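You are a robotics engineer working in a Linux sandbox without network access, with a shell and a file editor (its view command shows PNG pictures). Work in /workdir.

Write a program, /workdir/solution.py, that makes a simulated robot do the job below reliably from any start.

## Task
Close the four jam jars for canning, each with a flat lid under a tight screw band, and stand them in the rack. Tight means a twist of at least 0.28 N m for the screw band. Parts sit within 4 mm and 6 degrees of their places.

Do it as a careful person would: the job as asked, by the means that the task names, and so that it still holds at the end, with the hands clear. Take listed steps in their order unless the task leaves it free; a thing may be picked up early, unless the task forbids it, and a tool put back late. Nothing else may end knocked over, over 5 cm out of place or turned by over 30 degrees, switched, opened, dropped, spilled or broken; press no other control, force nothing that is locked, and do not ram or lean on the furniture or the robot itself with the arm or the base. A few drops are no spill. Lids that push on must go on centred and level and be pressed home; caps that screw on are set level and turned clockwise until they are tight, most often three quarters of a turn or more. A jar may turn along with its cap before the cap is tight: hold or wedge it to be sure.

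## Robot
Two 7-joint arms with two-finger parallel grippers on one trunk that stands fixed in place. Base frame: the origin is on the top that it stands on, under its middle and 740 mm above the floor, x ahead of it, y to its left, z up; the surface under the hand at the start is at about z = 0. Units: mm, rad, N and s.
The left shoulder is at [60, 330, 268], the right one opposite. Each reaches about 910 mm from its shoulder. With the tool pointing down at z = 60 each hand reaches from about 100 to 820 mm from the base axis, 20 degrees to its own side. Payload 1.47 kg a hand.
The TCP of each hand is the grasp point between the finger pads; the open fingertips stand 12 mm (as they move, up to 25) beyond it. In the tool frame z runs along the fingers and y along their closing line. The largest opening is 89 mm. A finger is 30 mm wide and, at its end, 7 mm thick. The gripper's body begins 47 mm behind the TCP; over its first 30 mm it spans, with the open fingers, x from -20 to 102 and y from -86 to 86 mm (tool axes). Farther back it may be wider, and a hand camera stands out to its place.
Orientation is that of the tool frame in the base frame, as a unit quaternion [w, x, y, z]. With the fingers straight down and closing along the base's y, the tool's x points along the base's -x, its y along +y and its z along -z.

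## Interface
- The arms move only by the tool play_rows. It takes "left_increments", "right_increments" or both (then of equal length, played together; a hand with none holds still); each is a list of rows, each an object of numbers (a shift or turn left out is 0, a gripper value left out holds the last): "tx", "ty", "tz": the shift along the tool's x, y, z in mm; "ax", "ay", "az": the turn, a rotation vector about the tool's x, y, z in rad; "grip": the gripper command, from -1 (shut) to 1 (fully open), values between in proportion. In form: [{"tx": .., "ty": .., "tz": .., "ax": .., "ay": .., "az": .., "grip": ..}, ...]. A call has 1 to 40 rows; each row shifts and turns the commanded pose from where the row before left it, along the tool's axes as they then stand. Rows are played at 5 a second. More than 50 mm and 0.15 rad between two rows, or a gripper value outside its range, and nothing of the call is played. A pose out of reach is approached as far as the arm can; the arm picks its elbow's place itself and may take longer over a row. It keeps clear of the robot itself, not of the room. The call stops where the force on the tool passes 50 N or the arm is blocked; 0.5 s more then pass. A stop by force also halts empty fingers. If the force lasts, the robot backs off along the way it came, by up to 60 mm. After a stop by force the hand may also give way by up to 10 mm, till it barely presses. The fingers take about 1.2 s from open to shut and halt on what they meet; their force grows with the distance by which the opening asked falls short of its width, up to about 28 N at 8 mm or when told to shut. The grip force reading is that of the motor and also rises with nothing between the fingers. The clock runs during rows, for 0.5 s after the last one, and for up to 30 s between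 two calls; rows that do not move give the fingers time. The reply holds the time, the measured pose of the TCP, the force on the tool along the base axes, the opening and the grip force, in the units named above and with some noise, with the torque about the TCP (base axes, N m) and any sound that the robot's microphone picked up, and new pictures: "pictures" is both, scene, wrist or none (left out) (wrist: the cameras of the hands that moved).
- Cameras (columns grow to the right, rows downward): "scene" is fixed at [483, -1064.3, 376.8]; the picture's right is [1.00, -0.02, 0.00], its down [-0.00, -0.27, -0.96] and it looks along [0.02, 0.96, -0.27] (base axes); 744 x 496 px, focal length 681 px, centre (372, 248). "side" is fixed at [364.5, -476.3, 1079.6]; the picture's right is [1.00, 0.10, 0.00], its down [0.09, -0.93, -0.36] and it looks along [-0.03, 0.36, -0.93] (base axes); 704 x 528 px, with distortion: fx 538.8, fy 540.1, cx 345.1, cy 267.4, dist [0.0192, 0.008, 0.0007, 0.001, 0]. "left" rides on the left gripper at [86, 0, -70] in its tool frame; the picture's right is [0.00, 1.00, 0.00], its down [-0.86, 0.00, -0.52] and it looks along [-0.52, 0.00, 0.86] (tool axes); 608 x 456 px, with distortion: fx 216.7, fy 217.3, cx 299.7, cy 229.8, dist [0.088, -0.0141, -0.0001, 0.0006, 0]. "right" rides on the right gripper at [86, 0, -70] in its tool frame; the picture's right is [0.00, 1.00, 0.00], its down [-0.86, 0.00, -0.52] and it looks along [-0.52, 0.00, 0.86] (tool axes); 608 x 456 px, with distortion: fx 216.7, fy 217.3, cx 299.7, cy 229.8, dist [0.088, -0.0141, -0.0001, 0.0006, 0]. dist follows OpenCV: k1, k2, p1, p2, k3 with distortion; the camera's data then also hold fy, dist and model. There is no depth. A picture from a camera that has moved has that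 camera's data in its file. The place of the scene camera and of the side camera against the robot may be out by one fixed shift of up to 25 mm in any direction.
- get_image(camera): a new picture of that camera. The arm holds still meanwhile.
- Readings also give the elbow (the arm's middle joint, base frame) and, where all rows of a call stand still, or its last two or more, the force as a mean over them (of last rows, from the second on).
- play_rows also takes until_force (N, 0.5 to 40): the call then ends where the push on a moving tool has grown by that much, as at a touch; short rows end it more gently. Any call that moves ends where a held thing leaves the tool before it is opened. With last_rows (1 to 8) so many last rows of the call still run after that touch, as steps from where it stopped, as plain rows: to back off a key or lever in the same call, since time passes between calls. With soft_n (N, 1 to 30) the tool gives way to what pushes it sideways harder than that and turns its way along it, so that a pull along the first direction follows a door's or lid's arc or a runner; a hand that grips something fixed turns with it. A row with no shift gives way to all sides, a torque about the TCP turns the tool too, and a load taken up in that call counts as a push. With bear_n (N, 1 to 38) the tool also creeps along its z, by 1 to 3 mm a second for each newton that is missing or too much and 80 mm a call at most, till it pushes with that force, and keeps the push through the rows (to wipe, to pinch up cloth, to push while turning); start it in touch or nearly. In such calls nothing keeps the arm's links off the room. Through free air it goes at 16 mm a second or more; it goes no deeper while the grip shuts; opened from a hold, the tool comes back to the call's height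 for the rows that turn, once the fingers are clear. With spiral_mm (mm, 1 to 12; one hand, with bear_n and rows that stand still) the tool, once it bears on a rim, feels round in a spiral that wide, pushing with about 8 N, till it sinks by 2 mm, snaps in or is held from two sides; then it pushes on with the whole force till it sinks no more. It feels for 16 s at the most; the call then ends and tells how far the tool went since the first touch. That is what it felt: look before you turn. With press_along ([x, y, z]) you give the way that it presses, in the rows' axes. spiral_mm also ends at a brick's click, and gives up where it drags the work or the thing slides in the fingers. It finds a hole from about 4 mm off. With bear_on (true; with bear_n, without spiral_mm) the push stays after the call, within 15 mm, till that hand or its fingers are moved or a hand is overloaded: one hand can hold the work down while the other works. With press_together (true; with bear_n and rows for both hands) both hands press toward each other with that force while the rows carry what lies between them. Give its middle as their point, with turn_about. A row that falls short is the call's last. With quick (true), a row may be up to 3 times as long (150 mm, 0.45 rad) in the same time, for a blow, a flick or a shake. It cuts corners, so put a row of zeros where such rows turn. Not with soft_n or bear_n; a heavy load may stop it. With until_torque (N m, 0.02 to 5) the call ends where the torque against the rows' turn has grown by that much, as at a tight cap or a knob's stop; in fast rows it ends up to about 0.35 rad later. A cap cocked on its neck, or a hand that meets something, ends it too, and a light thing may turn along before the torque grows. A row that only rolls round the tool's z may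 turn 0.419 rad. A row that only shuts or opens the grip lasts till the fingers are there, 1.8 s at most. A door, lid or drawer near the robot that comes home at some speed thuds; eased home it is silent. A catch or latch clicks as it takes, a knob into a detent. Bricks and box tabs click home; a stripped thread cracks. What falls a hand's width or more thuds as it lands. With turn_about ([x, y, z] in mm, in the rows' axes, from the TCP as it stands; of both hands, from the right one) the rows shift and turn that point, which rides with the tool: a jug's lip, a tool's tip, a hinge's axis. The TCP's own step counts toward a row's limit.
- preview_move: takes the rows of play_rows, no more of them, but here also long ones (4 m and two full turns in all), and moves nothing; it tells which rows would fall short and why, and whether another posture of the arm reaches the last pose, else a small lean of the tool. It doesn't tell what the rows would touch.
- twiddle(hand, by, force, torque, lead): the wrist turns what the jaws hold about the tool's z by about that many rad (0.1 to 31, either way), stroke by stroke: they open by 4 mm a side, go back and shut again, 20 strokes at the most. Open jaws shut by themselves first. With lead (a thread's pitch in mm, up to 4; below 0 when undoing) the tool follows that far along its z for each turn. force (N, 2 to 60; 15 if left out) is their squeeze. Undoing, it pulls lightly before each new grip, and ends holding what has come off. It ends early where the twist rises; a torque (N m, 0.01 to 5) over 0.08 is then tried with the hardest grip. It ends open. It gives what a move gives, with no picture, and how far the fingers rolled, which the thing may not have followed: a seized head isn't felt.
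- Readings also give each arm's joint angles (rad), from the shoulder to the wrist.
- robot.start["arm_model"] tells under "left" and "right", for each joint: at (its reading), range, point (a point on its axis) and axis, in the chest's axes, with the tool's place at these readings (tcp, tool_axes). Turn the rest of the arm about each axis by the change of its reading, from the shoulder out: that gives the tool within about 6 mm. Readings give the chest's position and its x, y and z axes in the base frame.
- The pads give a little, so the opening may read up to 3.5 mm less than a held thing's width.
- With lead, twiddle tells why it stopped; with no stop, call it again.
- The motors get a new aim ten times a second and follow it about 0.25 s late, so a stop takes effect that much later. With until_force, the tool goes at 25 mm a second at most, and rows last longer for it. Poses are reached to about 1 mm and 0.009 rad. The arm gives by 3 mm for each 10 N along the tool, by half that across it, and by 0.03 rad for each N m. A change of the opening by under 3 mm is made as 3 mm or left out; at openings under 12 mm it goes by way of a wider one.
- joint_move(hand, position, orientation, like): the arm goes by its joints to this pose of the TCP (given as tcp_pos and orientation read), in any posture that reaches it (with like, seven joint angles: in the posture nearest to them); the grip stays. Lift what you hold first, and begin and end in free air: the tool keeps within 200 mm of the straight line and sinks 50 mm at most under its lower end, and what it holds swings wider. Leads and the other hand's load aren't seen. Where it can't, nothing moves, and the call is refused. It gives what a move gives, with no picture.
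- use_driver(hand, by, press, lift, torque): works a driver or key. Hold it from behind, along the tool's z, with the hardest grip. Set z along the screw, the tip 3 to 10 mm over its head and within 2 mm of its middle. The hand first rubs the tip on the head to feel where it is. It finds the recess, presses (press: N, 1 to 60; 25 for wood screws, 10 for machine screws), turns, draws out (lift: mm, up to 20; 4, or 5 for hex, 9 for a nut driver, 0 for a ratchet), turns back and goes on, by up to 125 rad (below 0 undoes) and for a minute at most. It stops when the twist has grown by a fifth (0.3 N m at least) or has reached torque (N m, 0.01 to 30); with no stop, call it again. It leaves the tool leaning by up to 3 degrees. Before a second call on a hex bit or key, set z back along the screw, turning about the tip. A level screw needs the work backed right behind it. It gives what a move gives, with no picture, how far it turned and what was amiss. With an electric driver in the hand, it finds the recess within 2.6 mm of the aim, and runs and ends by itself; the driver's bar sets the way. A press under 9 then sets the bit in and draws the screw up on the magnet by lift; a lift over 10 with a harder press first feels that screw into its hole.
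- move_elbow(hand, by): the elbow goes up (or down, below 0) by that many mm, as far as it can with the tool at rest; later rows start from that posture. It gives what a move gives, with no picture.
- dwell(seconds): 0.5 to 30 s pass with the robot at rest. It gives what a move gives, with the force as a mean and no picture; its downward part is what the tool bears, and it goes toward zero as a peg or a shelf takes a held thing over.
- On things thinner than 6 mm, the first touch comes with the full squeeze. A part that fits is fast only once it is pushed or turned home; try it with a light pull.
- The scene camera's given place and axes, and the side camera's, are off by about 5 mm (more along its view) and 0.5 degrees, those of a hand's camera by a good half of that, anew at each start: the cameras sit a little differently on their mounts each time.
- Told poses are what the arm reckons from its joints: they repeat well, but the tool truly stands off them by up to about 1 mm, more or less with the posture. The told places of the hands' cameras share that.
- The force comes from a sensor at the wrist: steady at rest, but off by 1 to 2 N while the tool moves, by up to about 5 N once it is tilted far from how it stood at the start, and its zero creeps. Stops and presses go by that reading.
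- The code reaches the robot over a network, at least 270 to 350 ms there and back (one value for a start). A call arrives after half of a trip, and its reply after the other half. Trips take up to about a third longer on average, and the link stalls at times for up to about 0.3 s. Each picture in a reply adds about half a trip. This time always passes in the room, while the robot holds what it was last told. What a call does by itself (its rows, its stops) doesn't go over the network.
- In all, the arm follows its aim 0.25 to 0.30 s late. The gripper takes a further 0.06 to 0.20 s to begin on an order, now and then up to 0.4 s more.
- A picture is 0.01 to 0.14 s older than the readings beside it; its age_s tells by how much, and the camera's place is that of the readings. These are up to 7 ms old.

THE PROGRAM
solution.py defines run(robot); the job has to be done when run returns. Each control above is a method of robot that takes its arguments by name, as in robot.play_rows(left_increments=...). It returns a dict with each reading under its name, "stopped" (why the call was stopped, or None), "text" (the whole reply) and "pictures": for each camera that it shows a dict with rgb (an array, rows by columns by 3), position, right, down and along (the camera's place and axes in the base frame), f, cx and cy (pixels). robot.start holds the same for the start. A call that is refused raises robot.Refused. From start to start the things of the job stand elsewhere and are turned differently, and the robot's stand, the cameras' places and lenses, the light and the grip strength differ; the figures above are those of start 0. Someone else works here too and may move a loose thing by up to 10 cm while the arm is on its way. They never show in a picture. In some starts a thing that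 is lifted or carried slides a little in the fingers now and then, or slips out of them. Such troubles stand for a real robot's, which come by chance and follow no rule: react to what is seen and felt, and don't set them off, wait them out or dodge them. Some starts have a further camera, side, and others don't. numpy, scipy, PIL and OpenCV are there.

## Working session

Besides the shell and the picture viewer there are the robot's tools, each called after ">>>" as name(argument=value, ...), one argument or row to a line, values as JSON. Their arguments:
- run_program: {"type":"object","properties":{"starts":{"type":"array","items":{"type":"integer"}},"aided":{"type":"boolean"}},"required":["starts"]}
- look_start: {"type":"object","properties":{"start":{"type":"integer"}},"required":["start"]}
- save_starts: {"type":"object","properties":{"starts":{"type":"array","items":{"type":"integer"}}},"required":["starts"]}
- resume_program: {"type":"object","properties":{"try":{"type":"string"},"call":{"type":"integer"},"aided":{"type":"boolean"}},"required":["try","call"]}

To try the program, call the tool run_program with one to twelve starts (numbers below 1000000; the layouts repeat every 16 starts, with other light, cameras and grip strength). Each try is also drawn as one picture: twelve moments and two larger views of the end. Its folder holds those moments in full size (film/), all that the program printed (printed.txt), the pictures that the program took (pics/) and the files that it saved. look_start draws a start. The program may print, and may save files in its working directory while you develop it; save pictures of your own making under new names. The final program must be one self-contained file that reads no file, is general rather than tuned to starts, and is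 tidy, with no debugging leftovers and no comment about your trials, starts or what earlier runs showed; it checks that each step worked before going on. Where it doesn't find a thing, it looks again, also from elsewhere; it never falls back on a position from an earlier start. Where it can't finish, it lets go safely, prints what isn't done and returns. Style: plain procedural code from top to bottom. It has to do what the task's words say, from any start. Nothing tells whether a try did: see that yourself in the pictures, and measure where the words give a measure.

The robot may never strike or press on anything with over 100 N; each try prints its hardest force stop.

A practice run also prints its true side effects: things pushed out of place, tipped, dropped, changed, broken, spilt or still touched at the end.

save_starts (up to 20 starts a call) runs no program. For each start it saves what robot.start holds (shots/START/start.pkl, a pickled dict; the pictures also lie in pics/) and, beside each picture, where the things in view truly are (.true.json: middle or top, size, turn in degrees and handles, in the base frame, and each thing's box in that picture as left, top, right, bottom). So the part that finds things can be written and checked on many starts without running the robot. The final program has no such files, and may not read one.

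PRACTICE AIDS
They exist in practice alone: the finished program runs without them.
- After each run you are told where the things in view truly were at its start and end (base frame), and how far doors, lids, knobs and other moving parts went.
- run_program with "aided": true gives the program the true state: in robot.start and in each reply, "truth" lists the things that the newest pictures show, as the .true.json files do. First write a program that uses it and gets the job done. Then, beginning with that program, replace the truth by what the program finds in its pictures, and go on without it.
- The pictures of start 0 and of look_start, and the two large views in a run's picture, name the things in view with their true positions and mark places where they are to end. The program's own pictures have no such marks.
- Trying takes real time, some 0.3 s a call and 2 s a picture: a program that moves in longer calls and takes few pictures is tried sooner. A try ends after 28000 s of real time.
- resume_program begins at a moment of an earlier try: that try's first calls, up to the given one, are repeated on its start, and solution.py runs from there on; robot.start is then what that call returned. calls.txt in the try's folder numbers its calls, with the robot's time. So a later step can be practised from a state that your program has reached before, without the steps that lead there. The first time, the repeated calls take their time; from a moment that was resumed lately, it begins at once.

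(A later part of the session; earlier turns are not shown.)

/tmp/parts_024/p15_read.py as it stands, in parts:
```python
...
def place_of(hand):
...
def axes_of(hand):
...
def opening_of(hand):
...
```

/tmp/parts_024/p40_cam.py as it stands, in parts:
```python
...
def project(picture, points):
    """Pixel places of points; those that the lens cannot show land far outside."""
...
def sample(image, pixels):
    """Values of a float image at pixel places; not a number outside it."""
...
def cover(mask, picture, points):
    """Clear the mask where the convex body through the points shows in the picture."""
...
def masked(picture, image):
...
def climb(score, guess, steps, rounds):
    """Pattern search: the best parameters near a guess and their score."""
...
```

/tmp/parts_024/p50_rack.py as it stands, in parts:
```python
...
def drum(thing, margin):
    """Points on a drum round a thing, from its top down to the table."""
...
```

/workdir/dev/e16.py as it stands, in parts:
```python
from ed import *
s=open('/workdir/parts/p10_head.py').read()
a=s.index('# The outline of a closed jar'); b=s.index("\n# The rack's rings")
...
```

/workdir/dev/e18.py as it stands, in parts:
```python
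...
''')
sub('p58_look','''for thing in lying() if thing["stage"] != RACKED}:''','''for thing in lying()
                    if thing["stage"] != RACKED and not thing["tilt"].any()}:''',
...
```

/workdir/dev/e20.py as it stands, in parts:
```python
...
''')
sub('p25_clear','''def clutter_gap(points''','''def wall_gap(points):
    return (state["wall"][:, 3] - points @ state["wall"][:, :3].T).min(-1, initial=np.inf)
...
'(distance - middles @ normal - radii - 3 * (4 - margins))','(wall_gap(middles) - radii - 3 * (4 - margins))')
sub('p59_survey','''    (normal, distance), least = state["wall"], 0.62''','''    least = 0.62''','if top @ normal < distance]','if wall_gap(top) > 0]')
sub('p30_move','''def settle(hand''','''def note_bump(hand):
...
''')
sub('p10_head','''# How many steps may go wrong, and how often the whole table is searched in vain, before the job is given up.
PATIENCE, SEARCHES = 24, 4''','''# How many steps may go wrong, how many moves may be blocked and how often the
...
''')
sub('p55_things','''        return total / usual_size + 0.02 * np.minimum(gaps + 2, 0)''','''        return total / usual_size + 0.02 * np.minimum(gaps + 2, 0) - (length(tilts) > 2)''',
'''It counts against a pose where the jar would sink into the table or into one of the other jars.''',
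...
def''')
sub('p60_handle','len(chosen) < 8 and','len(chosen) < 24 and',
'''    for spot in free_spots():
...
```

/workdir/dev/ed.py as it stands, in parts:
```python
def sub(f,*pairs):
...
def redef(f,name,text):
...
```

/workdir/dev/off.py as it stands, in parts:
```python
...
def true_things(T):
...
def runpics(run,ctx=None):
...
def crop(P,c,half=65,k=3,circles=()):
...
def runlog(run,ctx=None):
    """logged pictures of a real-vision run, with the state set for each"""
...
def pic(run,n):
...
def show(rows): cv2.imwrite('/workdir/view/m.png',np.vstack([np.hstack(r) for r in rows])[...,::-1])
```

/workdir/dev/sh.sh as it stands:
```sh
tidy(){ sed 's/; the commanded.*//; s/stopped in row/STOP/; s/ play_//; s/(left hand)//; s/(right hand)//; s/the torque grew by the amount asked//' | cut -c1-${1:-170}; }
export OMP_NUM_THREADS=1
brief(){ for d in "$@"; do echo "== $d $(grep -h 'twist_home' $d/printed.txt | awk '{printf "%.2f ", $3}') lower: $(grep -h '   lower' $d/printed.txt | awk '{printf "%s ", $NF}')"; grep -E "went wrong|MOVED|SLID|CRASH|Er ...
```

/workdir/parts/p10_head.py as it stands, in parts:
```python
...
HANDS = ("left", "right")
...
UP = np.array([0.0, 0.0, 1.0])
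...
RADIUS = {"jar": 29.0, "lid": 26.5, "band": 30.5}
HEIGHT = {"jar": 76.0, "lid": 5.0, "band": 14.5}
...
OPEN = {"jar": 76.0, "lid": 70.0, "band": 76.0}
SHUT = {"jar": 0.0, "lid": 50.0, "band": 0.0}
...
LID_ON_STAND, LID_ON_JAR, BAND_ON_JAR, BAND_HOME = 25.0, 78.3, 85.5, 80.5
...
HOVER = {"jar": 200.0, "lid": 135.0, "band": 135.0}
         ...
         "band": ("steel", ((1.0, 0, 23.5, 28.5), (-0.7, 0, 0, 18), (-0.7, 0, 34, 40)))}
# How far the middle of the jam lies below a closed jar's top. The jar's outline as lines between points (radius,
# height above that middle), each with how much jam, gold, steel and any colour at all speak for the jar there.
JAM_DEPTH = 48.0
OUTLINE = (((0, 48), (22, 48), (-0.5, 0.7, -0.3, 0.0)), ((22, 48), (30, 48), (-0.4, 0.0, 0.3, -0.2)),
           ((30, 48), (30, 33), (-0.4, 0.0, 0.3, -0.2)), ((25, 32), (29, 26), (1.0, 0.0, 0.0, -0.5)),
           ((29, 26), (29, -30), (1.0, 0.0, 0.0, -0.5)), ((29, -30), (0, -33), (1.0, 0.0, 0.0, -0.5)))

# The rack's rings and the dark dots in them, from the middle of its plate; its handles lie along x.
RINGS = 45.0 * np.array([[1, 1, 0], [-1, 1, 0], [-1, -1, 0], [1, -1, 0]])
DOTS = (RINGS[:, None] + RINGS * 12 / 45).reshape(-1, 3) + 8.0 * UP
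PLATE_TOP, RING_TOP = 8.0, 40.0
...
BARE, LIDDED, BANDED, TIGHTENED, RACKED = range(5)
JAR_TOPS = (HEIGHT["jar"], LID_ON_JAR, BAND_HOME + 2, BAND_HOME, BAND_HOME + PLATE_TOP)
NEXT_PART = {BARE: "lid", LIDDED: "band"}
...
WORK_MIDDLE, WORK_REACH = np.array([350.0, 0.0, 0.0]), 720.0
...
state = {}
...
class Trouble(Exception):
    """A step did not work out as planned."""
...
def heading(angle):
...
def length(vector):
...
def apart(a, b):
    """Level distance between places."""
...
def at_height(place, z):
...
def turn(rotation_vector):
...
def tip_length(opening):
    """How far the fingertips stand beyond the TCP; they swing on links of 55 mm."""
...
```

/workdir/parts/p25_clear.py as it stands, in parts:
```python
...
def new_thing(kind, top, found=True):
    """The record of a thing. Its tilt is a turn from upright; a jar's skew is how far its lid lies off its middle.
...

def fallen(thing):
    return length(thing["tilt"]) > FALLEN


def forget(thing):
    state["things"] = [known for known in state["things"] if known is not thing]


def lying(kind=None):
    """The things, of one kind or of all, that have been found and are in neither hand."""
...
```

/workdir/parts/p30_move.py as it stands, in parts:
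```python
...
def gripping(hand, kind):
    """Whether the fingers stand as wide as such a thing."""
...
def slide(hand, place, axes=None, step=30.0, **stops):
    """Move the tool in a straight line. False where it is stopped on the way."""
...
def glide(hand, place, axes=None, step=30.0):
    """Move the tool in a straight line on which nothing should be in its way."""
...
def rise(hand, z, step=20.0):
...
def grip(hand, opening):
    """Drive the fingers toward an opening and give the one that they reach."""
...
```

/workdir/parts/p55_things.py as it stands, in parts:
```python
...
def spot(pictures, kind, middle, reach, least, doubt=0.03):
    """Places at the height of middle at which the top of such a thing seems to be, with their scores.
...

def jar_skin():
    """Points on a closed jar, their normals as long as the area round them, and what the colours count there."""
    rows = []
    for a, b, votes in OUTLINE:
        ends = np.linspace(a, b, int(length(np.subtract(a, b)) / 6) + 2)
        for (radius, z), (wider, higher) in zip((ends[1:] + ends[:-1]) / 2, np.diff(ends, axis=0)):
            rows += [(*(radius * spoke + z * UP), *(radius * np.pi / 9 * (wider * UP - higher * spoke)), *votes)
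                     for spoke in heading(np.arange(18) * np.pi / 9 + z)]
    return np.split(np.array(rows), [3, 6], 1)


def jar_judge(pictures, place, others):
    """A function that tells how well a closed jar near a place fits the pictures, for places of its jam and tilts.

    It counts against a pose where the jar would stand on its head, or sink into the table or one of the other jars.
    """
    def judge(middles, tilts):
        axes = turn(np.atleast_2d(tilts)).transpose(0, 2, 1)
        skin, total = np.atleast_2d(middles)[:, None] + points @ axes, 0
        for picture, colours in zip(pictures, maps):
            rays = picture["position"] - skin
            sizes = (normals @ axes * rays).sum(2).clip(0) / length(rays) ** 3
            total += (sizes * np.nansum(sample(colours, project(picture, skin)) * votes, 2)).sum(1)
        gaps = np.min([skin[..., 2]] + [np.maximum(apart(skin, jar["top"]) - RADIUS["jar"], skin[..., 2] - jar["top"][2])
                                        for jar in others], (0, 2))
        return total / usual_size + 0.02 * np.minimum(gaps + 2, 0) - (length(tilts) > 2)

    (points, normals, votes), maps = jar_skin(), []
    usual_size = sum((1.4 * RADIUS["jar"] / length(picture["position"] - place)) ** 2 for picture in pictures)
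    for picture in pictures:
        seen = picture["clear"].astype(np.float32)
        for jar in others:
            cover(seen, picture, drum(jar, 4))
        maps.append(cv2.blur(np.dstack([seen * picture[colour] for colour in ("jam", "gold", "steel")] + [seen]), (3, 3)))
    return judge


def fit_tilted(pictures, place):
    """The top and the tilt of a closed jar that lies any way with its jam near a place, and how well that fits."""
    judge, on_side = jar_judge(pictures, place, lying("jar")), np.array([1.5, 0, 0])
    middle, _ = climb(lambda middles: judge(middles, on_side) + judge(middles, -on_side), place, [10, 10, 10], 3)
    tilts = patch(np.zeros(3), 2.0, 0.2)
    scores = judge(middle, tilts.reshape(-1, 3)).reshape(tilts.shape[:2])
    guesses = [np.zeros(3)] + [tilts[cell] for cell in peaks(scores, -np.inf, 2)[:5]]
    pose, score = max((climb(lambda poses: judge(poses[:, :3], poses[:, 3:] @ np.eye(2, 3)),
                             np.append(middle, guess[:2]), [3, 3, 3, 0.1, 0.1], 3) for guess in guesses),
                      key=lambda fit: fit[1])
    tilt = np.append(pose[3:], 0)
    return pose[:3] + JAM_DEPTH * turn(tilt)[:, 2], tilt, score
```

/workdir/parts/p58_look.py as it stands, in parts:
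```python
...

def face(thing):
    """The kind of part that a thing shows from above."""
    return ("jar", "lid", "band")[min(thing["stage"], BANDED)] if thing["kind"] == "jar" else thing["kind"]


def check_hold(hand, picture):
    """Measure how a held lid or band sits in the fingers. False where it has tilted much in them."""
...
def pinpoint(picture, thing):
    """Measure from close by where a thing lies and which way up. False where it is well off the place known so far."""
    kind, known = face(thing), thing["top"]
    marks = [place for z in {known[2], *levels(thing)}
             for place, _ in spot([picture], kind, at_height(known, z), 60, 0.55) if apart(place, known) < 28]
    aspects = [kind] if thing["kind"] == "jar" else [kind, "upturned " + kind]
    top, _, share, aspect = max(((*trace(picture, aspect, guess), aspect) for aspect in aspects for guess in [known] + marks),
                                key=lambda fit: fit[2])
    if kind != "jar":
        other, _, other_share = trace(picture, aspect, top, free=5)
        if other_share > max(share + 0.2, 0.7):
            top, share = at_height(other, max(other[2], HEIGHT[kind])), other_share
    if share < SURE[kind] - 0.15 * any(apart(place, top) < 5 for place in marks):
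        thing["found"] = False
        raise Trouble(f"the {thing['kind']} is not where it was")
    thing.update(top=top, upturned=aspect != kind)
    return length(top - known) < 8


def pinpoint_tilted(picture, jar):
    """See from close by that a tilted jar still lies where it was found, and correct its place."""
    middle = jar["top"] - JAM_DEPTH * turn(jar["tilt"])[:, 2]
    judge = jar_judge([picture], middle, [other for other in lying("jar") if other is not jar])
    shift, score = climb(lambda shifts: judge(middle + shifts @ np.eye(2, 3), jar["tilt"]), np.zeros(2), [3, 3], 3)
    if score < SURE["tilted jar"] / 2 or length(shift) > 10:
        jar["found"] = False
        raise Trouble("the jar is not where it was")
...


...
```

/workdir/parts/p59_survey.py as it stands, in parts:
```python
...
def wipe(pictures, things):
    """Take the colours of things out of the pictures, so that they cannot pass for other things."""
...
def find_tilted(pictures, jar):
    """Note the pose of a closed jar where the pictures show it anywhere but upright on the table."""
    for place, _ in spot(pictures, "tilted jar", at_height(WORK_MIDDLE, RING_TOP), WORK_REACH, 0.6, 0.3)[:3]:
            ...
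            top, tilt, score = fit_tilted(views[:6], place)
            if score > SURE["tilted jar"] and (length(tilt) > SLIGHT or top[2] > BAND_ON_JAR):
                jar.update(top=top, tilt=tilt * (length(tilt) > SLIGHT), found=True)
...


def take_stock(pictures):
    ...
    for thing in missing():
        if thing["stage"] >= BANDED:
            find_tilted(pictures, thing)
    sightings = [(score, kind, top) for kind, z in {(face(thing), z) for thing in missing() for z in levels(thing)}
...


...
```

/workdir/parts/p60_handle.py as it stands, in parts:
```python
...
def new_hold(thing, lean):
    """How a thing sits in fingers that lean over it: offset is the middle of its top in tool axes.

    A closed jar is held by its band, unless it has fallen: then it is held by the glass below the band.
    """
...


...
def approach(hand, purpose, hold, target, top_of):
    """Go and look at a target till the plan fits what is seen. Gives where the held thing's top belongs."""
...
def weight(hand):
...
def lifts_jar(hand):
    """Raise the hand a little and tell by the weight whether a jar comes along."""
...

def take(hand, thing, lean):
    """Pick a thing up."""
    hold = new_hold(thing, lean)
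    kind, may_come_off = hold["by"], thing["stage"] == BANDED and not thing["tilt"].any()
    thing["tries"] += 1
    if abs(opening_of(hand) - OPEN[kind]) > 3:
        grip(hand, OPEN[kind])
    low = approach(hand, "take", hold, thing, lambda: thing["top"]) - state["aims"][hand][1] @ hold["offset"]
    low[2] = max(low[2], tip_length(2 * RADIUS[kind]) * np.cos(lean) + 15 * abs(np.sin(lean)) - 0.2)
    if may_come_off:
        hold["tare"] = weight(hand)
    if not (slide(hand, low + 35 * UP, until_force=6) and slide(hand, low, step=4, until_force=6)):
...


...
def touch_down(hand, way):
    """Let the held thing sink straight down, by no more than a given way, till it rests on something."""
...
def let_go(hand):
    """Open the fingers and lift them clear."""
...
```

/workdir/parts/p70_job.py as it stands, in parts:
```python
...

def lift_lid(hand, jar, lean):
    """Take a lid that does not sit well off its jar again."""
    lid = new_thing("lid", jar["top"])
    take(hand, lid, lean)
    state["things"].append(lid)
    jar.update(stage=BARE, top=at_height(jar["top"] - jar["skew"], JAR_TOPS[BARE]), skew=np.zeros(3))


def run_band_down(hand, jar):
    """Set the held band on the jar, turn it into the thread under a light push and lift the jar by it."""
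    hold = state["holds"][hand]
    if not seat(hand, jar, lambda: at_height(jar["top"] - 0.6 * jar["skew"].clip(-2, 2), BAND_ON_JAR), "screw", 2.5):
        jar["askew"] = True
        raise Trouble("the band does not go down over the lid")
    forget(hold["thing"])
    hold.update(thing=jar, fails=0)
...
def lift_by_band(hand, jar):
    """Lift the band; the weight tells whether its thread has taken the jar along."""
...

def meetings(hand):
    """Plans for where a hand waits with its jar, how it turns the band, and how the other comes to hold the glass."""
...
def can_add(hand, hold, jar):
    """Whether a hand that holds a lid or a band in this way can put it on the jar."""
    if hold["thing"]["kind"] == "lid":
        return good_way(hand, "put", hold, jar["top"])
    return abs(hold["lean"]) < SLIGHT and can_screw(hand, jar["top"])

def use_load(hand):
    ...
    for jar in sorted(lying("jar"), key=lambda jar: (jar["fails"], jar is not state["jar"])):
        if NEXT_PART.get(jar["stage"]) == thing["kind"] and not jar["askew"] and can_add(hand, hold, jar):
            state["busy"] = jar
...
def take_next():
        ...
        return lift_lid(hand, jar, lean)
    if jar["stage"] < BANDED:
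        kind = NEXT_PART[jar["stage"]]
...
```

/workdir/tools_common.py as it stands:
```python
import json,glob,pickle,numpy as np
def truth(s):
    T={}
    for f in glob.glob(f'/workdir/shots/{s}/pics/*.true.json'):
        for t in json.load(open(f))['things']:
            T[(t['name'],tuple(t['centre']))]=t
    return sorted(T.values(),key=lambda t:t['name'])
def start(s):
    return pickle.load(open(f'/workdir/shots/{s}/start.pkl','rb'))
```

```bash
cd /workdir; source dev/sh.sh; cp -r parts /tmp/parts_025; N=14 W=150 brief runs/025_*; grep -n -B14 -A8 -m3 "went wrong" runs/025_start150/printed.txt | tidy 190
```

```text
== runs/025_start144 0.63 0.54 0.59 0.54  lower: 0.6 0.5 0.6 2.1 0.3 0.6 1.4 2.2 0.4 0.3 0.2 1.7 0.9 0.6 0.4 
      1 A step went wrong: the fingers missed the band
      1    MOVED band [ 255.5 -103.1   14.5] [ 166.8 -127.6   14.5] []
      1    SLID [ 0.4 -0.6 12.9] by [-1.1 -0.6 -0.1] lean -0.430 []
      1 All four jars are closed tight and stand in the rack.
== runs/025_start145 0.64 0.62 0.77 0.54  lower: 1.8 0.1 0.5 2.5 -0.7 0.1 0.9 2.6 -0.1 -0.0 0.7 0.9 -0.1 -0.2 0.9 
      1    SLID [ 2.7  0.1 -4. ] by [  2.5   0.1 -12.4] lean 0.005 []
      1 All four jars are closed tight and stand in the rack.
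== runs/025_start146 0.48 0.45 0.41 0.54  lower: 0.2 0.2 -0.3 0.5 0.0 4.3 0.6 0.8 -0.0 -0.3 0.6 -0.3 -0.2 0.4 0.7 
      1 A step went wrong: the fingers missed the band
      1    MOVED band [628.  492.6  14.5] [698.8 494.5  14.5] []
      1 All four jars are closed tight and stand in the rack.
== runs/025_start148 0.47 0.49 0.44 0.54  lower: 0.3 2.8 0.4 0.5 1.2 -0.1 6.2 0.0 0.7 1.9 -0.0 1.3 1.2 0.3 -0.2 0.4 -0.4 
      1    SLID [-2.6 -0.9  8.8] by [-2.7 -0.9  0.4] lean 0.002 []
      1 All four jars are closed tight and stand in the rack.
== runs/025_start150 0.52 0.57 0.42  lower: 0.1 0.3 0.2 0.9 0.2 -0.2 0.3 -0.1 -0.2 0.4 1.0 -0.0 0.6 
      1 A step went wrong: the lid lies off centre
     23 A step went wrong: the jar is not where it was
      1 Not done: 1 of the jars are not closed tight and standing in the rack.
== runs/025_start152 0.44 0.63 0.41 0.62  lower: 0.1 2.8 0.7 0.2 -0.0 0.4 0.9 2.2 0.5 0.9 1.8 -0.1 0.7 -0.5 
      1    SLID [ 0.2 -0.5  2.4] by [ 0.4 -0.5 -6.2] lean -0.006 []
      1 All four jars are closed tight and stand in the rack.
== runs/025_start156 0.49 0.52 0.62 0.52  lower: 2.5 0.8 1.5 1.1 0.1 1.4 1.1 -0.3 1.3 1.7 0.2 0.5 0.9 
      1 All four jars are closed tight and stand in the rack.
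== runs/025_start158 0.57 0.53 0.61 0.56  lower: 0.2 0.2 1.8 1.7 0.2 0.5 1.0 0.4 1.2 0.6 0.5 1.0 1.6 1.7 
      1    SLID [1.2 0.5 7.4] by [ 1.2  0.5 -1.3] lean -0.035 []
      1 All four jars are closed tight and stand in the rack.
481-  [421] r joint t=896.7 p=[180.2, -157.5, 135.3] yaw=72 F=[-0.4, -0.3, 0.3] Tz=-0.01 w=52.8  
482-  [423] picture p050 right
483-   hold [ 2.6 -0.2 15.4] by [ 0.8 -0.2 -0.3] lean -0.400 []
484-   pin jar [ 197.  -114.2   76. ] by [ 3.  -0.2  0. ] []
485-  [424] r dwell t=899.5 p=[179.7, -157.3, 135.2] yaw=72 F=[-0.3, -0.29, 0.25] Tz=-0.01 w=52.8  
486-  [425] r x4 t=901.2 p=[198.2, -110.5, 135.6] yaw=72 F=[-0.2, -0.4, 0.2] Tz=-0.02 w=52.8  
487-  [426] r x7 force4 t=903.5 p=[197.7, -111.4, 102.5] yaw=72 F=[-0.3, -0.2, 0.1] Tz=-0.01 w=52.8  
488-  [427] r x13 force3.5 t=906.0 p=[198.3, -110.8, 93.5] yaw=72 F=[-0.9, -0.1, 0.8] Tz=-0.01 w=52.8 STOP 8 : F
489-   lower [ 197.  -114.2   78.3] -> -0.0
490-  [428] r grip0.57 t=907.5 p=[198.3, -110.8, 93.5] yaw=72 F=[-0.49, -0.31, 0.45] Tz=-0.01 w=69.6  
491-  [429] r x3 t=909.0 p=[198.2, -110.6, 153.8] yaw=72 F=[-0.4, -0.2, 0.2] Tz=-0.02 w=69.6  
492-  [430] picture p051 right
493-   pin jar [ 196.7 -117.3   77.2] by [-0.2 -3.1 -1.1] []
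494-TROUBLE in put_lid the lid lies off centre
495:A step went wrong: the lid lies off centre
496-MAKE_SAFE (real 2064)
497-  [431] r dwell t=910.9 p=[198.2, -110.7, 153.4] yaw=72 F=[-0.26, -0.27, 0.16] Tz=-0.02 w=69.6  
498-  [432] r x5 t=912.8 p=[198.4, -110.5, 200.2] yaw=72 F=[-0.4, -0.3, 0.3] Tz=-0.01 w=69.6  
499-SURVEY 0 (real 2068)
500-LIFT_LID left jar[ 196.7 -117.3   77.2] 0.0 (real 2069)
501-TAKE left lid[ 196.7 -117.3   77.2] 0.0 (real 2069)
502-  [433] l grip0.57 t=914.5 p=[235.8, 477.7, 420.0] yaw=40 F=[-0.14, 0.08, -0.2] Tz=-0.04 w=69.9  
503-  [434] r joint t=916.8 p=[317.3, -221.2, 399.9] yaw=23 F=[-0.4, -0.5, 0.3] Tz=0.0 w=69.6  
--
505-  [436] r joint t=921.3 p=[99.0, -556.8, 419.9] yaw=-80 F=[-0.5, 0.0, 0.3] Tz=0.0 w=69.6  
506-  [437] l joint t=923.5 p=[317.6, 438.7, 400.3] yaw=23 F=[-0.1, 0.0, -0.3] Tz=-0.04 w=69.9  
507-  [438] l joint t=927.2 p=[196.9, -117.8, 135.5] yaw=-73 F=[-0.2, -0.2, -0.6] Tz=-0.04 w=69.9  
508-  [440] picture p052 left
509-   pin lid [ 195.7 -115.3   77.2] by [-1.   2.1  0. ] []
510-  [441] l x1 force6 t=929.6 p=[196.2, -114.7, 129.4] yaw=-73 F=[-0.3, 0.1, -0.2] Tz=-0.03 w=69.9  
511-  [442] l x9 force6 t=932.3 p=[196.2, -115.1, 94.1] yaw=-73 F=[-0.3, -0.1, -0.2] Tz=-0.02 w=69.9  
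512-  [443] l grip0.12 t=934.0 p=[196.6, -115.1, 94.5] yaw=-73 F=[0.3, 0.26, 0.17] Tz=-0.02 w=52.8  
513-  [444] l x3 t=935.7 p=[196.5, -114.9, 135.1] yaw=-73 F=[-0.1, 0.0, -2.6] Tz=-0.04 w=52.8  
514-PUT_LID left jar[ 197.  -114.2   76. ] (real 2101)
515-  [445] l joint t=937.1 p=[182.8, -66.2, 135.0] yaw=-73 F=[-0.1, 0.2, -2.4] Tz=-0.03 w=52.8  {'QERR': [-0.08, -0.0, 0.08, -0.0, 0.01, 0.0, -0.01]}
516-  [447] picture p053 left
517-   hold [ 0.3  0.3 17.3] by [0.4 0.3 0. ] lean 0.000 []
518-TROUBLE in put_lid the jar is not where it was
519:A step went wrong: the jar is not where it was
520-MAKE_SAFE (real 2108)
521-  [448] l dwell t=939.6 p=[182.9, -66.5, 135.5] yaw=-73 F=[-0.16, -0.03, -0.36] Tz=-0.03 w=52.8  
522-  [449] l grip0.12 t=940.7 p=[183.1, -66.4, 135.7] yaw=-73 F=[-0.18, -0.03, -0.37] Tz=-0.03 w=52.8  
523-  [450] l x7 t=943.0 p=[182.7, -66.4, 199.4] yaw=-73 F=[-0.1, 0.1, -0.2] Tz=-0.04 w=52.8  
524-SURVEY 0 (real 2115)
525-  [451] l joint t=945.2 p=[192.0, -38.9, 251.7] yaw=-124 F=[-0.2, 0.1, -0.3] Tz=-0.03 w=52.8  
526-  [452] l joint t=947.3 p=[197.2, -4.0, 300.4] yaw=-176 F=[-0.1, -0.1, -0.1] Tz=-0.03 w=52.8  
527-  [453] l joint t=948.7 p=[199.5, -60.0, 280.4] yaw=-176 F=[0.0, 0.2, -0.3] Tz=-0.02 w=52.8  
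--
540-  [465] l joint t=967.4 p=[229.9, 139.6, 329.9] yaw=78 F=[-0.3, -0.2, -0.3] Tz=-0.03 w=52.8  
541-  [466] picture p057 left
542-  [467] l joint t=971.6 p=[229.5, 139.3, 330.3] yaw=-48 F=[0.2, -0.1, -0.3] Tz=-0.03 w=52.8  
543-  [468] picture p058 left
544-  [469] l joint t=975.7 p=[229.5, 139.2, 329.8] yaw=-174 F=[0.0, 0.2, -0.4] Tz=-0.04 w=52.8  
545-  [470] picture p059 left
546-   STOCK missing 0 jar[224, -42, 76] rack [285.6  59.7  -0.5]
547-PUT_LID left jar[224. -42.  76.] (real 2177)
548-  [471] l joint t=979.4 p=[248.4, 84.1, 272.6] yaw=-152 F=[-0.1, 0.2, -0.1] Tz=-0.03 w=52.8  
549-  [472] l joint t=981.0 p=[251.0, 37.8, 206.4] yaw=-130 F=[-0.2, 0.1, 0.0] Tz=-0.02 w=52.8  
550-  [473] l joint t=982.6 p=[239.6, 6.5, 134.4] yaw=-108 F=[-0.1, -0.2, 0.0] Tz=-0.03 w=52.8  
551-  [475] picture p060 left
552-   hold [ 0.3 -0.2 17.3] by [ 0.1 -0.5 -0. ] lean 0.000 []
553-TROUBLE in put_lid the jar is not where it was
554:A step went wrong: the jar is not where it was
555-MAKE_SAFE (real 2193)
556-  [476] l dwell t=985.0 p=[239.8, 6.3, 134.9] yaw=-108 F=[-0.06, 0.0, -0.25] Tz=-0.03 w=52.8  
557-  [477] l grip0.12 t=986.1 p=[239.8, 6.3, 134.9] yaw=-108 F=[-0.05, 0.0, -0.22] Tz=-0.02 w=52.8  
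558-  [478] l x7 t=988.4 p=[239.4, 6.1, 201.1] yaw=-108 F=[-0.1, 0.1, -0.3] Tz=-0.03 w=52.8  
559-SURVEY 0 (real 2201)
560-  [479] l joint t=991.1 p=[224.4, -41.4, 250.2] yaw=168 F=[-0.2, 0.0, -0.7] Tz=-0.04 w=52.8  
561-  [480] picture p061 left
562-  [481] l joint t=995.2 p=[224.3, -41.8, 249.8] yaw=-66 F=[-0.1, 0.2, -0.4] Tz=-0.03 w=52.8  
```

View /workdir/runs/025_start150/film.png

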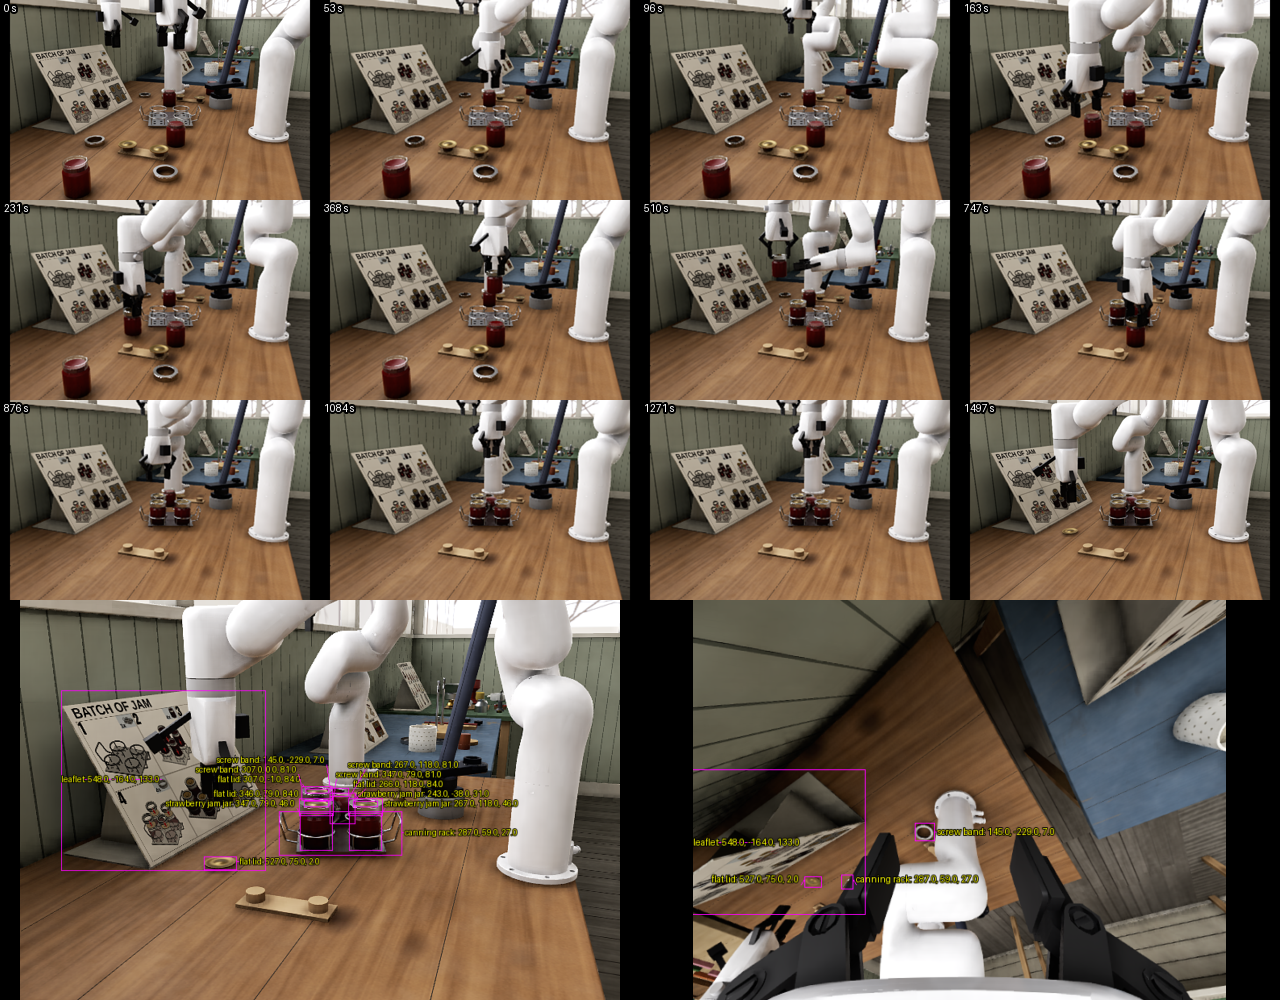

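```bash
cd /workdir; source dev/sh.sh; grep -c "LIFT_LID" runs/0[12]*/printed.txt | grep -v ":0"; for f in $(grep -l LIFT_LID runs/0[12]*/printed.txt); do grep -B8 -A16 "LIFT_LID" $f | grep -E "pin (jar|lid)|x[0-9]+ t=.*w=5|went wrong" | tidy 110; echo; done | head -50; cd dev; python - <<'EOF'
from off import *
rows=[]; c=np.array([243,-38,31.])
for ns in ((51,52,53,54),(55,56,57,58),(59,60,61,62)):
    rows.append([crop(pic('025_start150',n),c if n>52 else np.array([196,-115,70.]),half=75 if n in(51,52,53,60) else 50,k=4/2 if n in(51,52,53,60) else 3) for n in ns])
show(rows)
EOF
```

```text
runs/011_start55/printed.txt:1
runs/013_start67/printed.txt:2
runs/014_start90/printed.txt:1
runs/025_start150/printed.txt:1
   pin jar [234.2 135.4  78.3] by [-2.7 -0.3  0. ] []
A step went wrong: the lid lies off centre
   pin lid [235.  136.7  78.3] by [0.8 1.3 0. ] []
  [307] r x2 t=711.7 p=[234.5, 136.7, 134.4] yaw=70 F=[-0.3, 0.7, 0.0] Tz=-0.01 w=53.2  
   pin jar [235.5 136.4  76. ] by [-1.4  0.7  0. ] []

   pin jar [216.  109.7  81.8] by [-1.2 -2.4  3.5] []
A step went wrong: the lid lies off centre
A step went wrong: the lid is not where it was
   pin jar [224.8 -74.6  81.2] by [-1.6  0.6  2.9] []
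A step went wrong: the lid lies off centre
   pin lid [225.9 -76.3  81.2] by [ 1.1 -1.7  0. ] []
  [929] l x2 t=1909.7 p=[226.0, -76.1, 135.3] yaw=-68 F=[-0.3, -0.5, -0.1] Tz=0.04 w=52.6  
   pin jar [226.3 -75.8  76. ] by [-0.2 -0.6  0. ] []
  [933] l x4 t=1914.0 p=[226.2, -77.4, 134.6] yaw=-68 F=[-0.4, -0.1, 0.4] Tz=0.05 w=52.6  

   pin jar [301.8 -49.3  78.3] by [ 2. -4.  0.] []
A step went wrong: the lid lies off centre
   pin lid [301.3 -49.5  78.3] by [-0.5 -0.2  0. ] []
  [718] l x2 t=1466.2 p=[300.8, -49.2, 134.1] yaw=-57 F=[-0.8, 1.6, -0.7] Tz=0.0 w=53.2  
   pin jar [299.  -45.1  76. ] by [-0.7  0.1  0. ] []
  [723] l x4 t=1472.0 p=[300.5, -47.0, 134.3] yaw=-58 F=[-0.2, 1.1, -0.4] Tz=0.0 w=53.2  

   pin jar [ 196.7 -117.3   77.2] by [-0.2 -3.1 -1.1] []
A step went wrong: the lid lies off centre
   pin lid [ 195.7 -115.3   77.2] by [-1.   2.1  0. ] []
  [444] l x3 t=935.7 p=[196.5, -114.9, 135.1] yaw=-73 F=[-0.1, 0.0, -2.6] Tz=-0.04 w=52.8  
```

View /workdir/view/m.png

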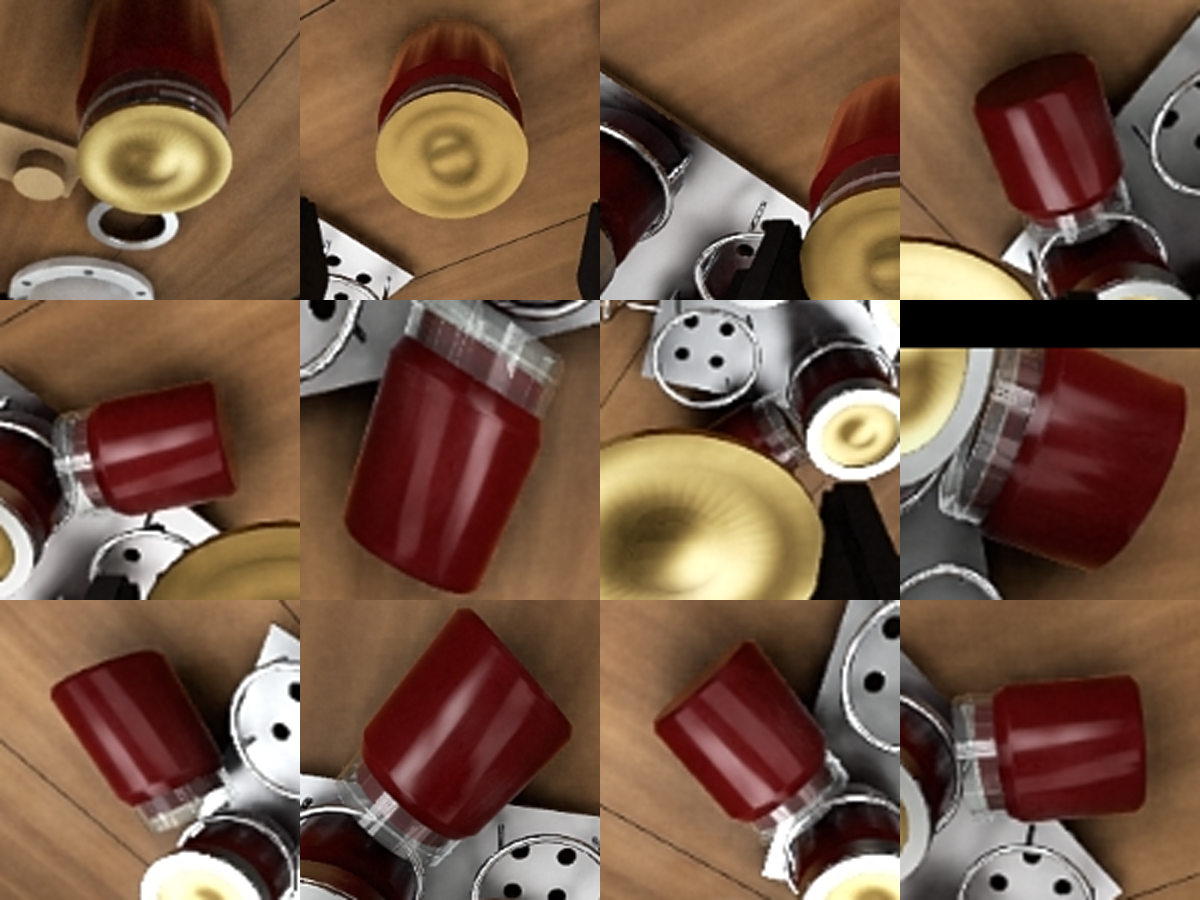

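```bash
cd /workdir/dev; source sh.sh; cat > e21.py <<'EOF'
from ed import *
s=open('/workdir/parts/p10_head.py').read(); a=s.index('# How far the middle of the jam'); b=s.index("\n# The rack's rings")
sub('p10_head',s[a:b],'''# How high the middle of the jam lies in its jar. The outlines of an open and a closed jar as lines between points
# (radius, height above that middle), each with how much jam, gold, steel and any colour at all speak for the jar there.
JAM_MIDDLE = 32.5
GLASS = (((25, 32), (29, 26), (1.0, 0.0, 0.0, -0.5)), ((29, 26), (29, -30), (1.0, 0.0, 0.0, -0.5)),
         ((29, -30), (0, -33), (1.0, 0.0, 0.0, -0.5)))
OUTLINES = {"jar": (*GLASS, ((0, 35), (22, 35), (1.0, 0.0, 0.0, -0.5)), ((22, 43), (26, 43), (-0.4, 0.0, 0.6, -0.1)),
                    ((26, 43), (26, 33), (-0.4, 0.0, 0.6, -0.1))),
            "band": (*GLASS, ((0, 48), (22, 48), (-0.5, 0.7, -0.3, 0.0)), ((22, 48), (30, 48), (-0.4, 0.0, 0.3, -0.2)),
                     ((30, 48), (30, 33), (-0.4, 0.0, 0.3, -0.2)))}
''')
sub('p25_clear','''def forget(thing)''','''def astray(jar):
    """Whether a jar is anywhere but upright on the table."""
    return jar["tilt"].any() or jar["top"][2] > JAR_TOPS[jar["stage"]] + 5


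def forget(thing)''')
sub('p55_things','''def jar_skin():
    """Points on a closed jar,''','''def jar_skin(outline):
    """Points on a jar,''','for a, b, votes in OUTLINE:','for a, b, votes in outline:',
'''def jar_judge(pictures, place, others):
    """A function that tells how well a closed jar near''','''def jar_judge(pictures, jar, place):
    """A function that tells how well a jar near''',
'''np.maximum(apart(skin, jar["top"]) - RADIUS["jar"], skin[..., 2] - jar["top"][2])
                                        for jar in others]''','''np.maximum(apart(skin, other["top"]) - RADIUS["jar"], skin[..., 2] - other["top"][2])
                                        for other in others]''',
'''    (points, normals, votes), maps = jar_skin(), []
''','''    (points, normals, votes), maps = jar_skin(OUTLINES[face(jar)]), []
    others = [other for other in lying("jar") if other is not jar]
''','''        for jar in others:
            cover(seen, picture, drum(jar, 4))''','''        for other in others:
            cover(seen, picture, drum(other, 4))''',
'''def fit_tilted(pictures, place):
    """The top and the tilt of a closed jar''','''def jam_to_top(jar, tilt):
    return (JAR_TOPS[jar["stage"]] - JAM_MIDDLE) * turn(tilt)[:, 2]


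def fit_tilted(pictures, jar, place):
    """The top and the tilt of a jar''','jar_judge(pictures, place, lying("jar"))','jar_judge(pictures, jar, place)',
'pose[:3] + JAM_DEPTH * turn(tilt)[:, 2], tilt','pose[:3] + jam_to_top(jar, tilt), tilt')
face='''def face(thing):
    """The kind of part that a thing shows from above."""
    return ("jar", "lid", "band")[min(thing["stage"], BANDED)] if thing["kind"] == "jar" else thing["kind"]


'''
sub('p25_clear','def fallen(thing)',face+'def fallen(thing)')
sub('p58_look',face,'','''    middle = jar["top"] - JAM_DEPTH * turn(jar["tilt"])[:, 2]
    judge = jar_judge([picture], middle, [other for other in lying("jar") if other is not jar])''',
'''    middle = jar["top"] - jam_to_top(jar, jar["tilt"])
    judge = jar_judge([picture], jar, middle)''',
'''            top, share = at_height(other, max(other[2], HEIGHT[kind])), other_share''',
'''            z, ray = top[2] if abs(other[2] - top[2]) < 4.5 else max(other[2], HEIGHT[kind]), other - picture["position"]
            top, share = other + (z - other[2]) / ray[2] * ray, other_share''')
sub('p59_survey','Note the pose of a closed jar where','Note the pose of a jar where','top[2] > BAND_ON_JAR','top[2] > JAR_TOPS[jar["stage"]] + 5',
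'''        if thing["stage"] >= BANDED:
            find_tilted''','''        if thing["kind"] == "jar" and thing["stage"] != LIDDED and thing["top"].any():
            find_tilted''')
sub('p60_handle','''    A closed jar is held by its band, unless it has fallen: then it is held by the glass below the band.''',
'''    An open jar is held by its shoulder, a closed one by its band, and one that has fallen farther down the glass.''')
redef('p60_handle','take','''
def grasp(hand, thing, lean):
    """Close the fingers on a thing where it lies."""
    hold = new_hold(thing, lean)
    kind = hold["by"]
    thing["tries"] += 1
    if abs(opening_of(hand) - OPEN[kind]) > 3:
        grip(hand, OPEN[kind])
    low = approach(hand, "take", hold, thing, lambda: thing["top"]) - state["aims"][hand][1] @ hold["offset"]
    low[2] = max(low[2], tip_length(2 * RADIUS[kind]) * np.cos(lean) + 15 * abs(np.sin(lean)) - 0.2)
    hold["tare"] = weight(hand)
    if not (slide(hand, low + 35 * UP, until_force=6) and slide(hand, low, step=4, until_force=6)):
        if place_of(hand)[2] > low[2] + 2.5:
            raise Trouble(f"the fingers met something above the {thing['kind']}")
        glide(hand, place_of(hand) + 0.7 * UP)
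    hold["width"] = grip(hand, SHUT[kind])
    if not gripping(hand, kind):
        raise Trouble(f"the fingers missed the {thing['kind']}")
    hold["offset"] = (thing["top"] - place_of(hand)) @ axes_of(hand) * [1, 0, 1]
    state["holds"][hand] = hold
    thing.update(tries=0, tilt=np.zeros(3))
''')
redef('p70_job','lift_lid','''
def lift_lid(hand, jar, lean):
    """Take a lid that does not sit well off its jar. Where the jar comes along, the lid lies flush with it and stays."""
    lid = new_thing("lid", jar["top"])
    grasp(hand, lid, lean)
    if lifts_jar(hand):
        state["holds"][hand]["thing"] = jar
        touch_down(hand, 20)
        let_go(hand)
        jar.update(top=at_height(jar["top"], LID_ON_JAR), skew=np.zeros(3))
    else:
        state["things"].append(lid)
        jar.update(stage=BARE, top=at_height(jar["top"] - jar["skew"], JAR_TOPS[BARE]), skew=np.zeros(3))
        rise(hand, HOVER["lid"])
''')
sub('p70_job','''def meetings(hand)''','''def take(hand, thing, lean):
    """Pick a thing up."""
    may_come_off = thing["stage"] == BANDED and not thing["tilt"].any()
    grasp(hand, thing, lean)
    if may_come_off:
        lift_by_band(hand, thing)
    else:
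        rise(hand, HOVER[thing["kind"]])


def meetings(hand)''')
sub('p90_run','''    if hold["thing"]["kind"] == "lid":
        return good_way''','''    if NEXT_PART.get(jar["stage"]) != hold["thing"]["kind"] or jar["askew"] or astray(jar):
        return False
    if hold["thing"]["kind"] == "lid":
        return good_way''',
'''if NEXT_PART.get(jar["stage"]) == thing["kind"] and not jar["askew"] and can_add(hand, hold, jar):''','if can_add(hand, hold, jar):',
'''    if jar["stage"] < BANDED:''','''    if jar["stage"] < BANDED and not astray(jar):''')
EOF
python e21.py
cat > t_f3.py <<'EOF'
from off import *
def scores(views,jar,place):
    top,tilt,sc=fit_tilted(views,jar,place); judge=jar_judge(views,jar,place); mid=top-jam_to_top(jar,tilt)
    f=lambda t:climb(lambda p:judge(p[:,:3],p[:,3:]@np.eye(2,3)),np.append(mid,t[:2]),[3,3,3,.1,.1],3)
    if length(tilt)>.7: alt=[f(np.zeros(3)),f(-tilt/length(tilt)*1.57)]
    else: alt=[max((f(1.57*heading(a)) for a in np.arange(0,6.2,1.05)),key=lambda r:r[1]-(length(r[0][3:])<.7))]
    return top.round(),round(length(tilt),2),turn(tilt)[:,2].round(2),round(sc,2),[(round(length(p[3:]),1),round(s,2)) for p,s in alt]
def views_of(Ps,place):
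    return [P for P in sorted(Ps,key=lambda P:length(P['position']-place)) if sample(masked(P,P['jam']),project(P,place[None]))[0]>.5][:6]
if sys.argv[1]=='150':
  for ns in ((54,55,56),(57,58,59),(61,62,63),(65,66,67)):
    Ps=[pic('025_start150',n) for n in ns]; jar=[t for t in state['things'] if t['kind']=='jar' and t['stage']==BARE][0]; jar['found']=False; wipe(Ps,lying())
    for place,s in spot(Ps,'tilted jar',at_height(WORK_MIDDLE,RING_TOP),WORK_REACH,.6,.3)[:3]:
        V=views_of(Ps,place); print(ns,place,len(V),*scores(V,jar,place))
else:
  for run in sys.argv[1:]:
    Ps=[P for D,P in runlog(run,('survey',)) if int(D['f'][1:])<40][:6]
    T=[t for t in true_things(truth(int(run.split('start')[1])%16)) if t['kind']=='jar']
    first=[D for D in runpics(run,('take',))][0]['state']['things']; state['holds']=dict.fromkeys(HANDS)
    for t in first: t.setdefault('tilt',np.zeros(3))
    Ps=[P for D,P in runlog(run,('survey','calibrate')) if int(D['f'][1:])<40]; state['things']=first; state['holds']=dict.fromkeys(HANDS)
    for jar in lying('jar'):
        V=views_of(Ps,at_height(jar['top'],40))[:3]; print(run[-3:],jar['top'],len(V),*scores(V,jar,at_height(jar['top'],40)),flush=True)
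EOF
python t_f3.py 150 | sed 's/np.float64//g'; python t_f3.py 025_start144 025_start148 025_start156 | sed 's/np.float64//g'
```

```text
(54, 55, 56) [233. -51.  40.] 3 [275. -19.  33.] 1.57 [0.88 0.48 0.  ] 1.07 [((1.6), (1.07)), ((1.8), (0.93))]
(57, 58, 59) [242. -39.  40.] 2 [272. -22.  27.] 1.73 [ 0.9   0.41 -0.16] 1.16 [((0.5), (0.69)), ((1.5), (1.02))]
(57, 58, 59) [ 494. -120.   40.] 2 [ 488. -114.   49.] 1.22 [-0.87  0.37  0.34] -0.01 [((0.5), (-0.14)), ((2.0), (-0.12))]
(57, 58, 59) [ 542. -108.   40.] 2 [ 488. -114.   49.] 1.22 [-0.87  0.37  0.34] -0.01 [((0.5), (-0.15)), ((2.0), (-0.13))]
(61, 62, 63) [227. -48.  40.] 3 [273. -18.  30.] 1.66 [ 0.86  0.51 -0.09] 1.1 [((1.7), (1.1)), ((1.7), (1.01))]
(65, 66, 67) [227. -48.  40.] 3 [274. -19.  30.] 1.67 [ 0.87  0.49 -0.1 ] 1.1 [((1.7), (1.1)), ((1.7), (1.0))]
(65, 66, 67) [ 494. -120.   40.] 1 [516. -88.  33.] 1.97 [ 0.14  0.91 -0.39] 0.11 [((0.3), (0.02)), ((1.5), (0.13))]
144 [311.  96.  76.] 3 [279. 131.  27.] 1.67 [-0.66  0.75 -0.09] 0.63 [((0.1), (0.58)), ((1.6), (0.59))]
144 [ 287. -345.   76.] 3 [ 259. -370.   56.] 1.1 [-0.59 -0.67  0.46] 1.11 [((0.0), (0.93)), ((1.9), (0.8))]
144 [254.   9.  76.] 3 [224.  31.  52.] 1.17 [-0.67  0.63  0.39] 1.0 [((0.0), (0.82)), ((1.9), (0.75))]
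144 [ 617. -222.   76.] 3 [ 646. -249.   52.] 1.17 [ 0.65 -0.65  0.39] 1.04 [((0.0), (0.88)), ((1.9), (0.8))]
148 [605. -90.  76.] 3 [ 636. -106.   55.] 1.15 [ 0.81 -0.42  0.41] 1.1 [((1.2), (1.1)), ((2.0), (0.83))]
148 [  98. -189.   76.] 2 [  77. -208.   51.] 1.38 [-0.73 -0.66  0.19] 1.0 [((1.4), (1.0)), ((1.6), (0.69))]
148 [215.  69.  76.] 3 [190.  78.  77.] 0.59 [-0.52  0.21  0.83] 0.77 [((0.9), (0.76))]
148 [572.  42.  76.] 3 [601.  43.  74.] 0.63 [0.59 0.02 0.81] 0.89 [((1.4), (0.87))]
156 [236.  66.  76.] 3 [227.  19.  45.] 1.36 [-0.22 -0.95  0.21] 0.72 [((0.0), (0.63)), ((1.8), (0.6))]
156 [392. 117.  76.] 3 [398.  77.  49.] 1.24 [ 0.13 -0.94  0.33] 0.64 [((0.1), (0.62)), ((2.0), (0.48))]
156 [602. 489.  76.] 1 [641. 520.  37.] 1.47 [0.76 0.64 0.1 ] 0.88 [((0.1), (0.87)), ((1.7), (0.59))]
156 [506. 246.  76.] 3 [505. 248.  77.] 0.08 [-0.07 -0.    1.  ] 0.73 [((1.3), (0.7))]Traceback (most recent call last):
  File "/workdir/dev/e21.py", line 110, in <module>
    sub('p90_run','''    if hold["thing"]["kind"] == "lid":
    ~~~^^^^^^^^^^^^^^^^^^^^^^^^^^^^^^^^^^^^^^^^^^^^^^^^^^^^
            return good_way''','''    if NEXT_PART.get(jar["stage"]) != hold["thing"]["kind"] or jar["askew"] or astray(jar):
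            ^^^^^^^^^^^^^^^^^^^^^^^^^^^^^^^^^^^^^^^^^^^^^^^^^^^^^^^^^^^^^^^^^^^^^^^^^^^^^^^^^^^^^^^^^^^^^^^^^^^^^^^^^^^^^^^^^
    ...<3 lines>...
    '''if NEXT_PART.get(jar["stage"]) == thing["kind"] and not jar["askew"] and can_add(hand, hold, jar):''','if can_add(hand, hold, jar):',
    ^^^^^^^^^^^^^^^^^^^^^^^^^^^^^^^^^^^^^^^^^^^^^^^^^^^^^^^^^^^^^^^^^^^^^^^^^^^^^^^^^^^^^^^^^^^^^^^^^^^^^^^^^^^^^^^^^^^^^^^^^^^^^^^^^^^^^^^^
    '''    if jar["stage"] < BANDED:''','''    if jar["stage"] < BANDED and not astray(jar):''')
    ^^^^^^^^^^^^^^^^^^^^^^^^^^^^^^^^^^^^^^^^^^^^^^^^^^^^^^^^^^^^^^^^^^^^^^^^^^^^^^^^^^^^^^^^^^^^
  File "/workdir/dev/ed.py", line 5, in sub
    assert s.count(a)==1,(s.count(a),a)
           ^^^^^^^^^^^^^
AssertionError: (0, '    if hold["thing"]["kind"] == "lid":\n        return good_way')
```

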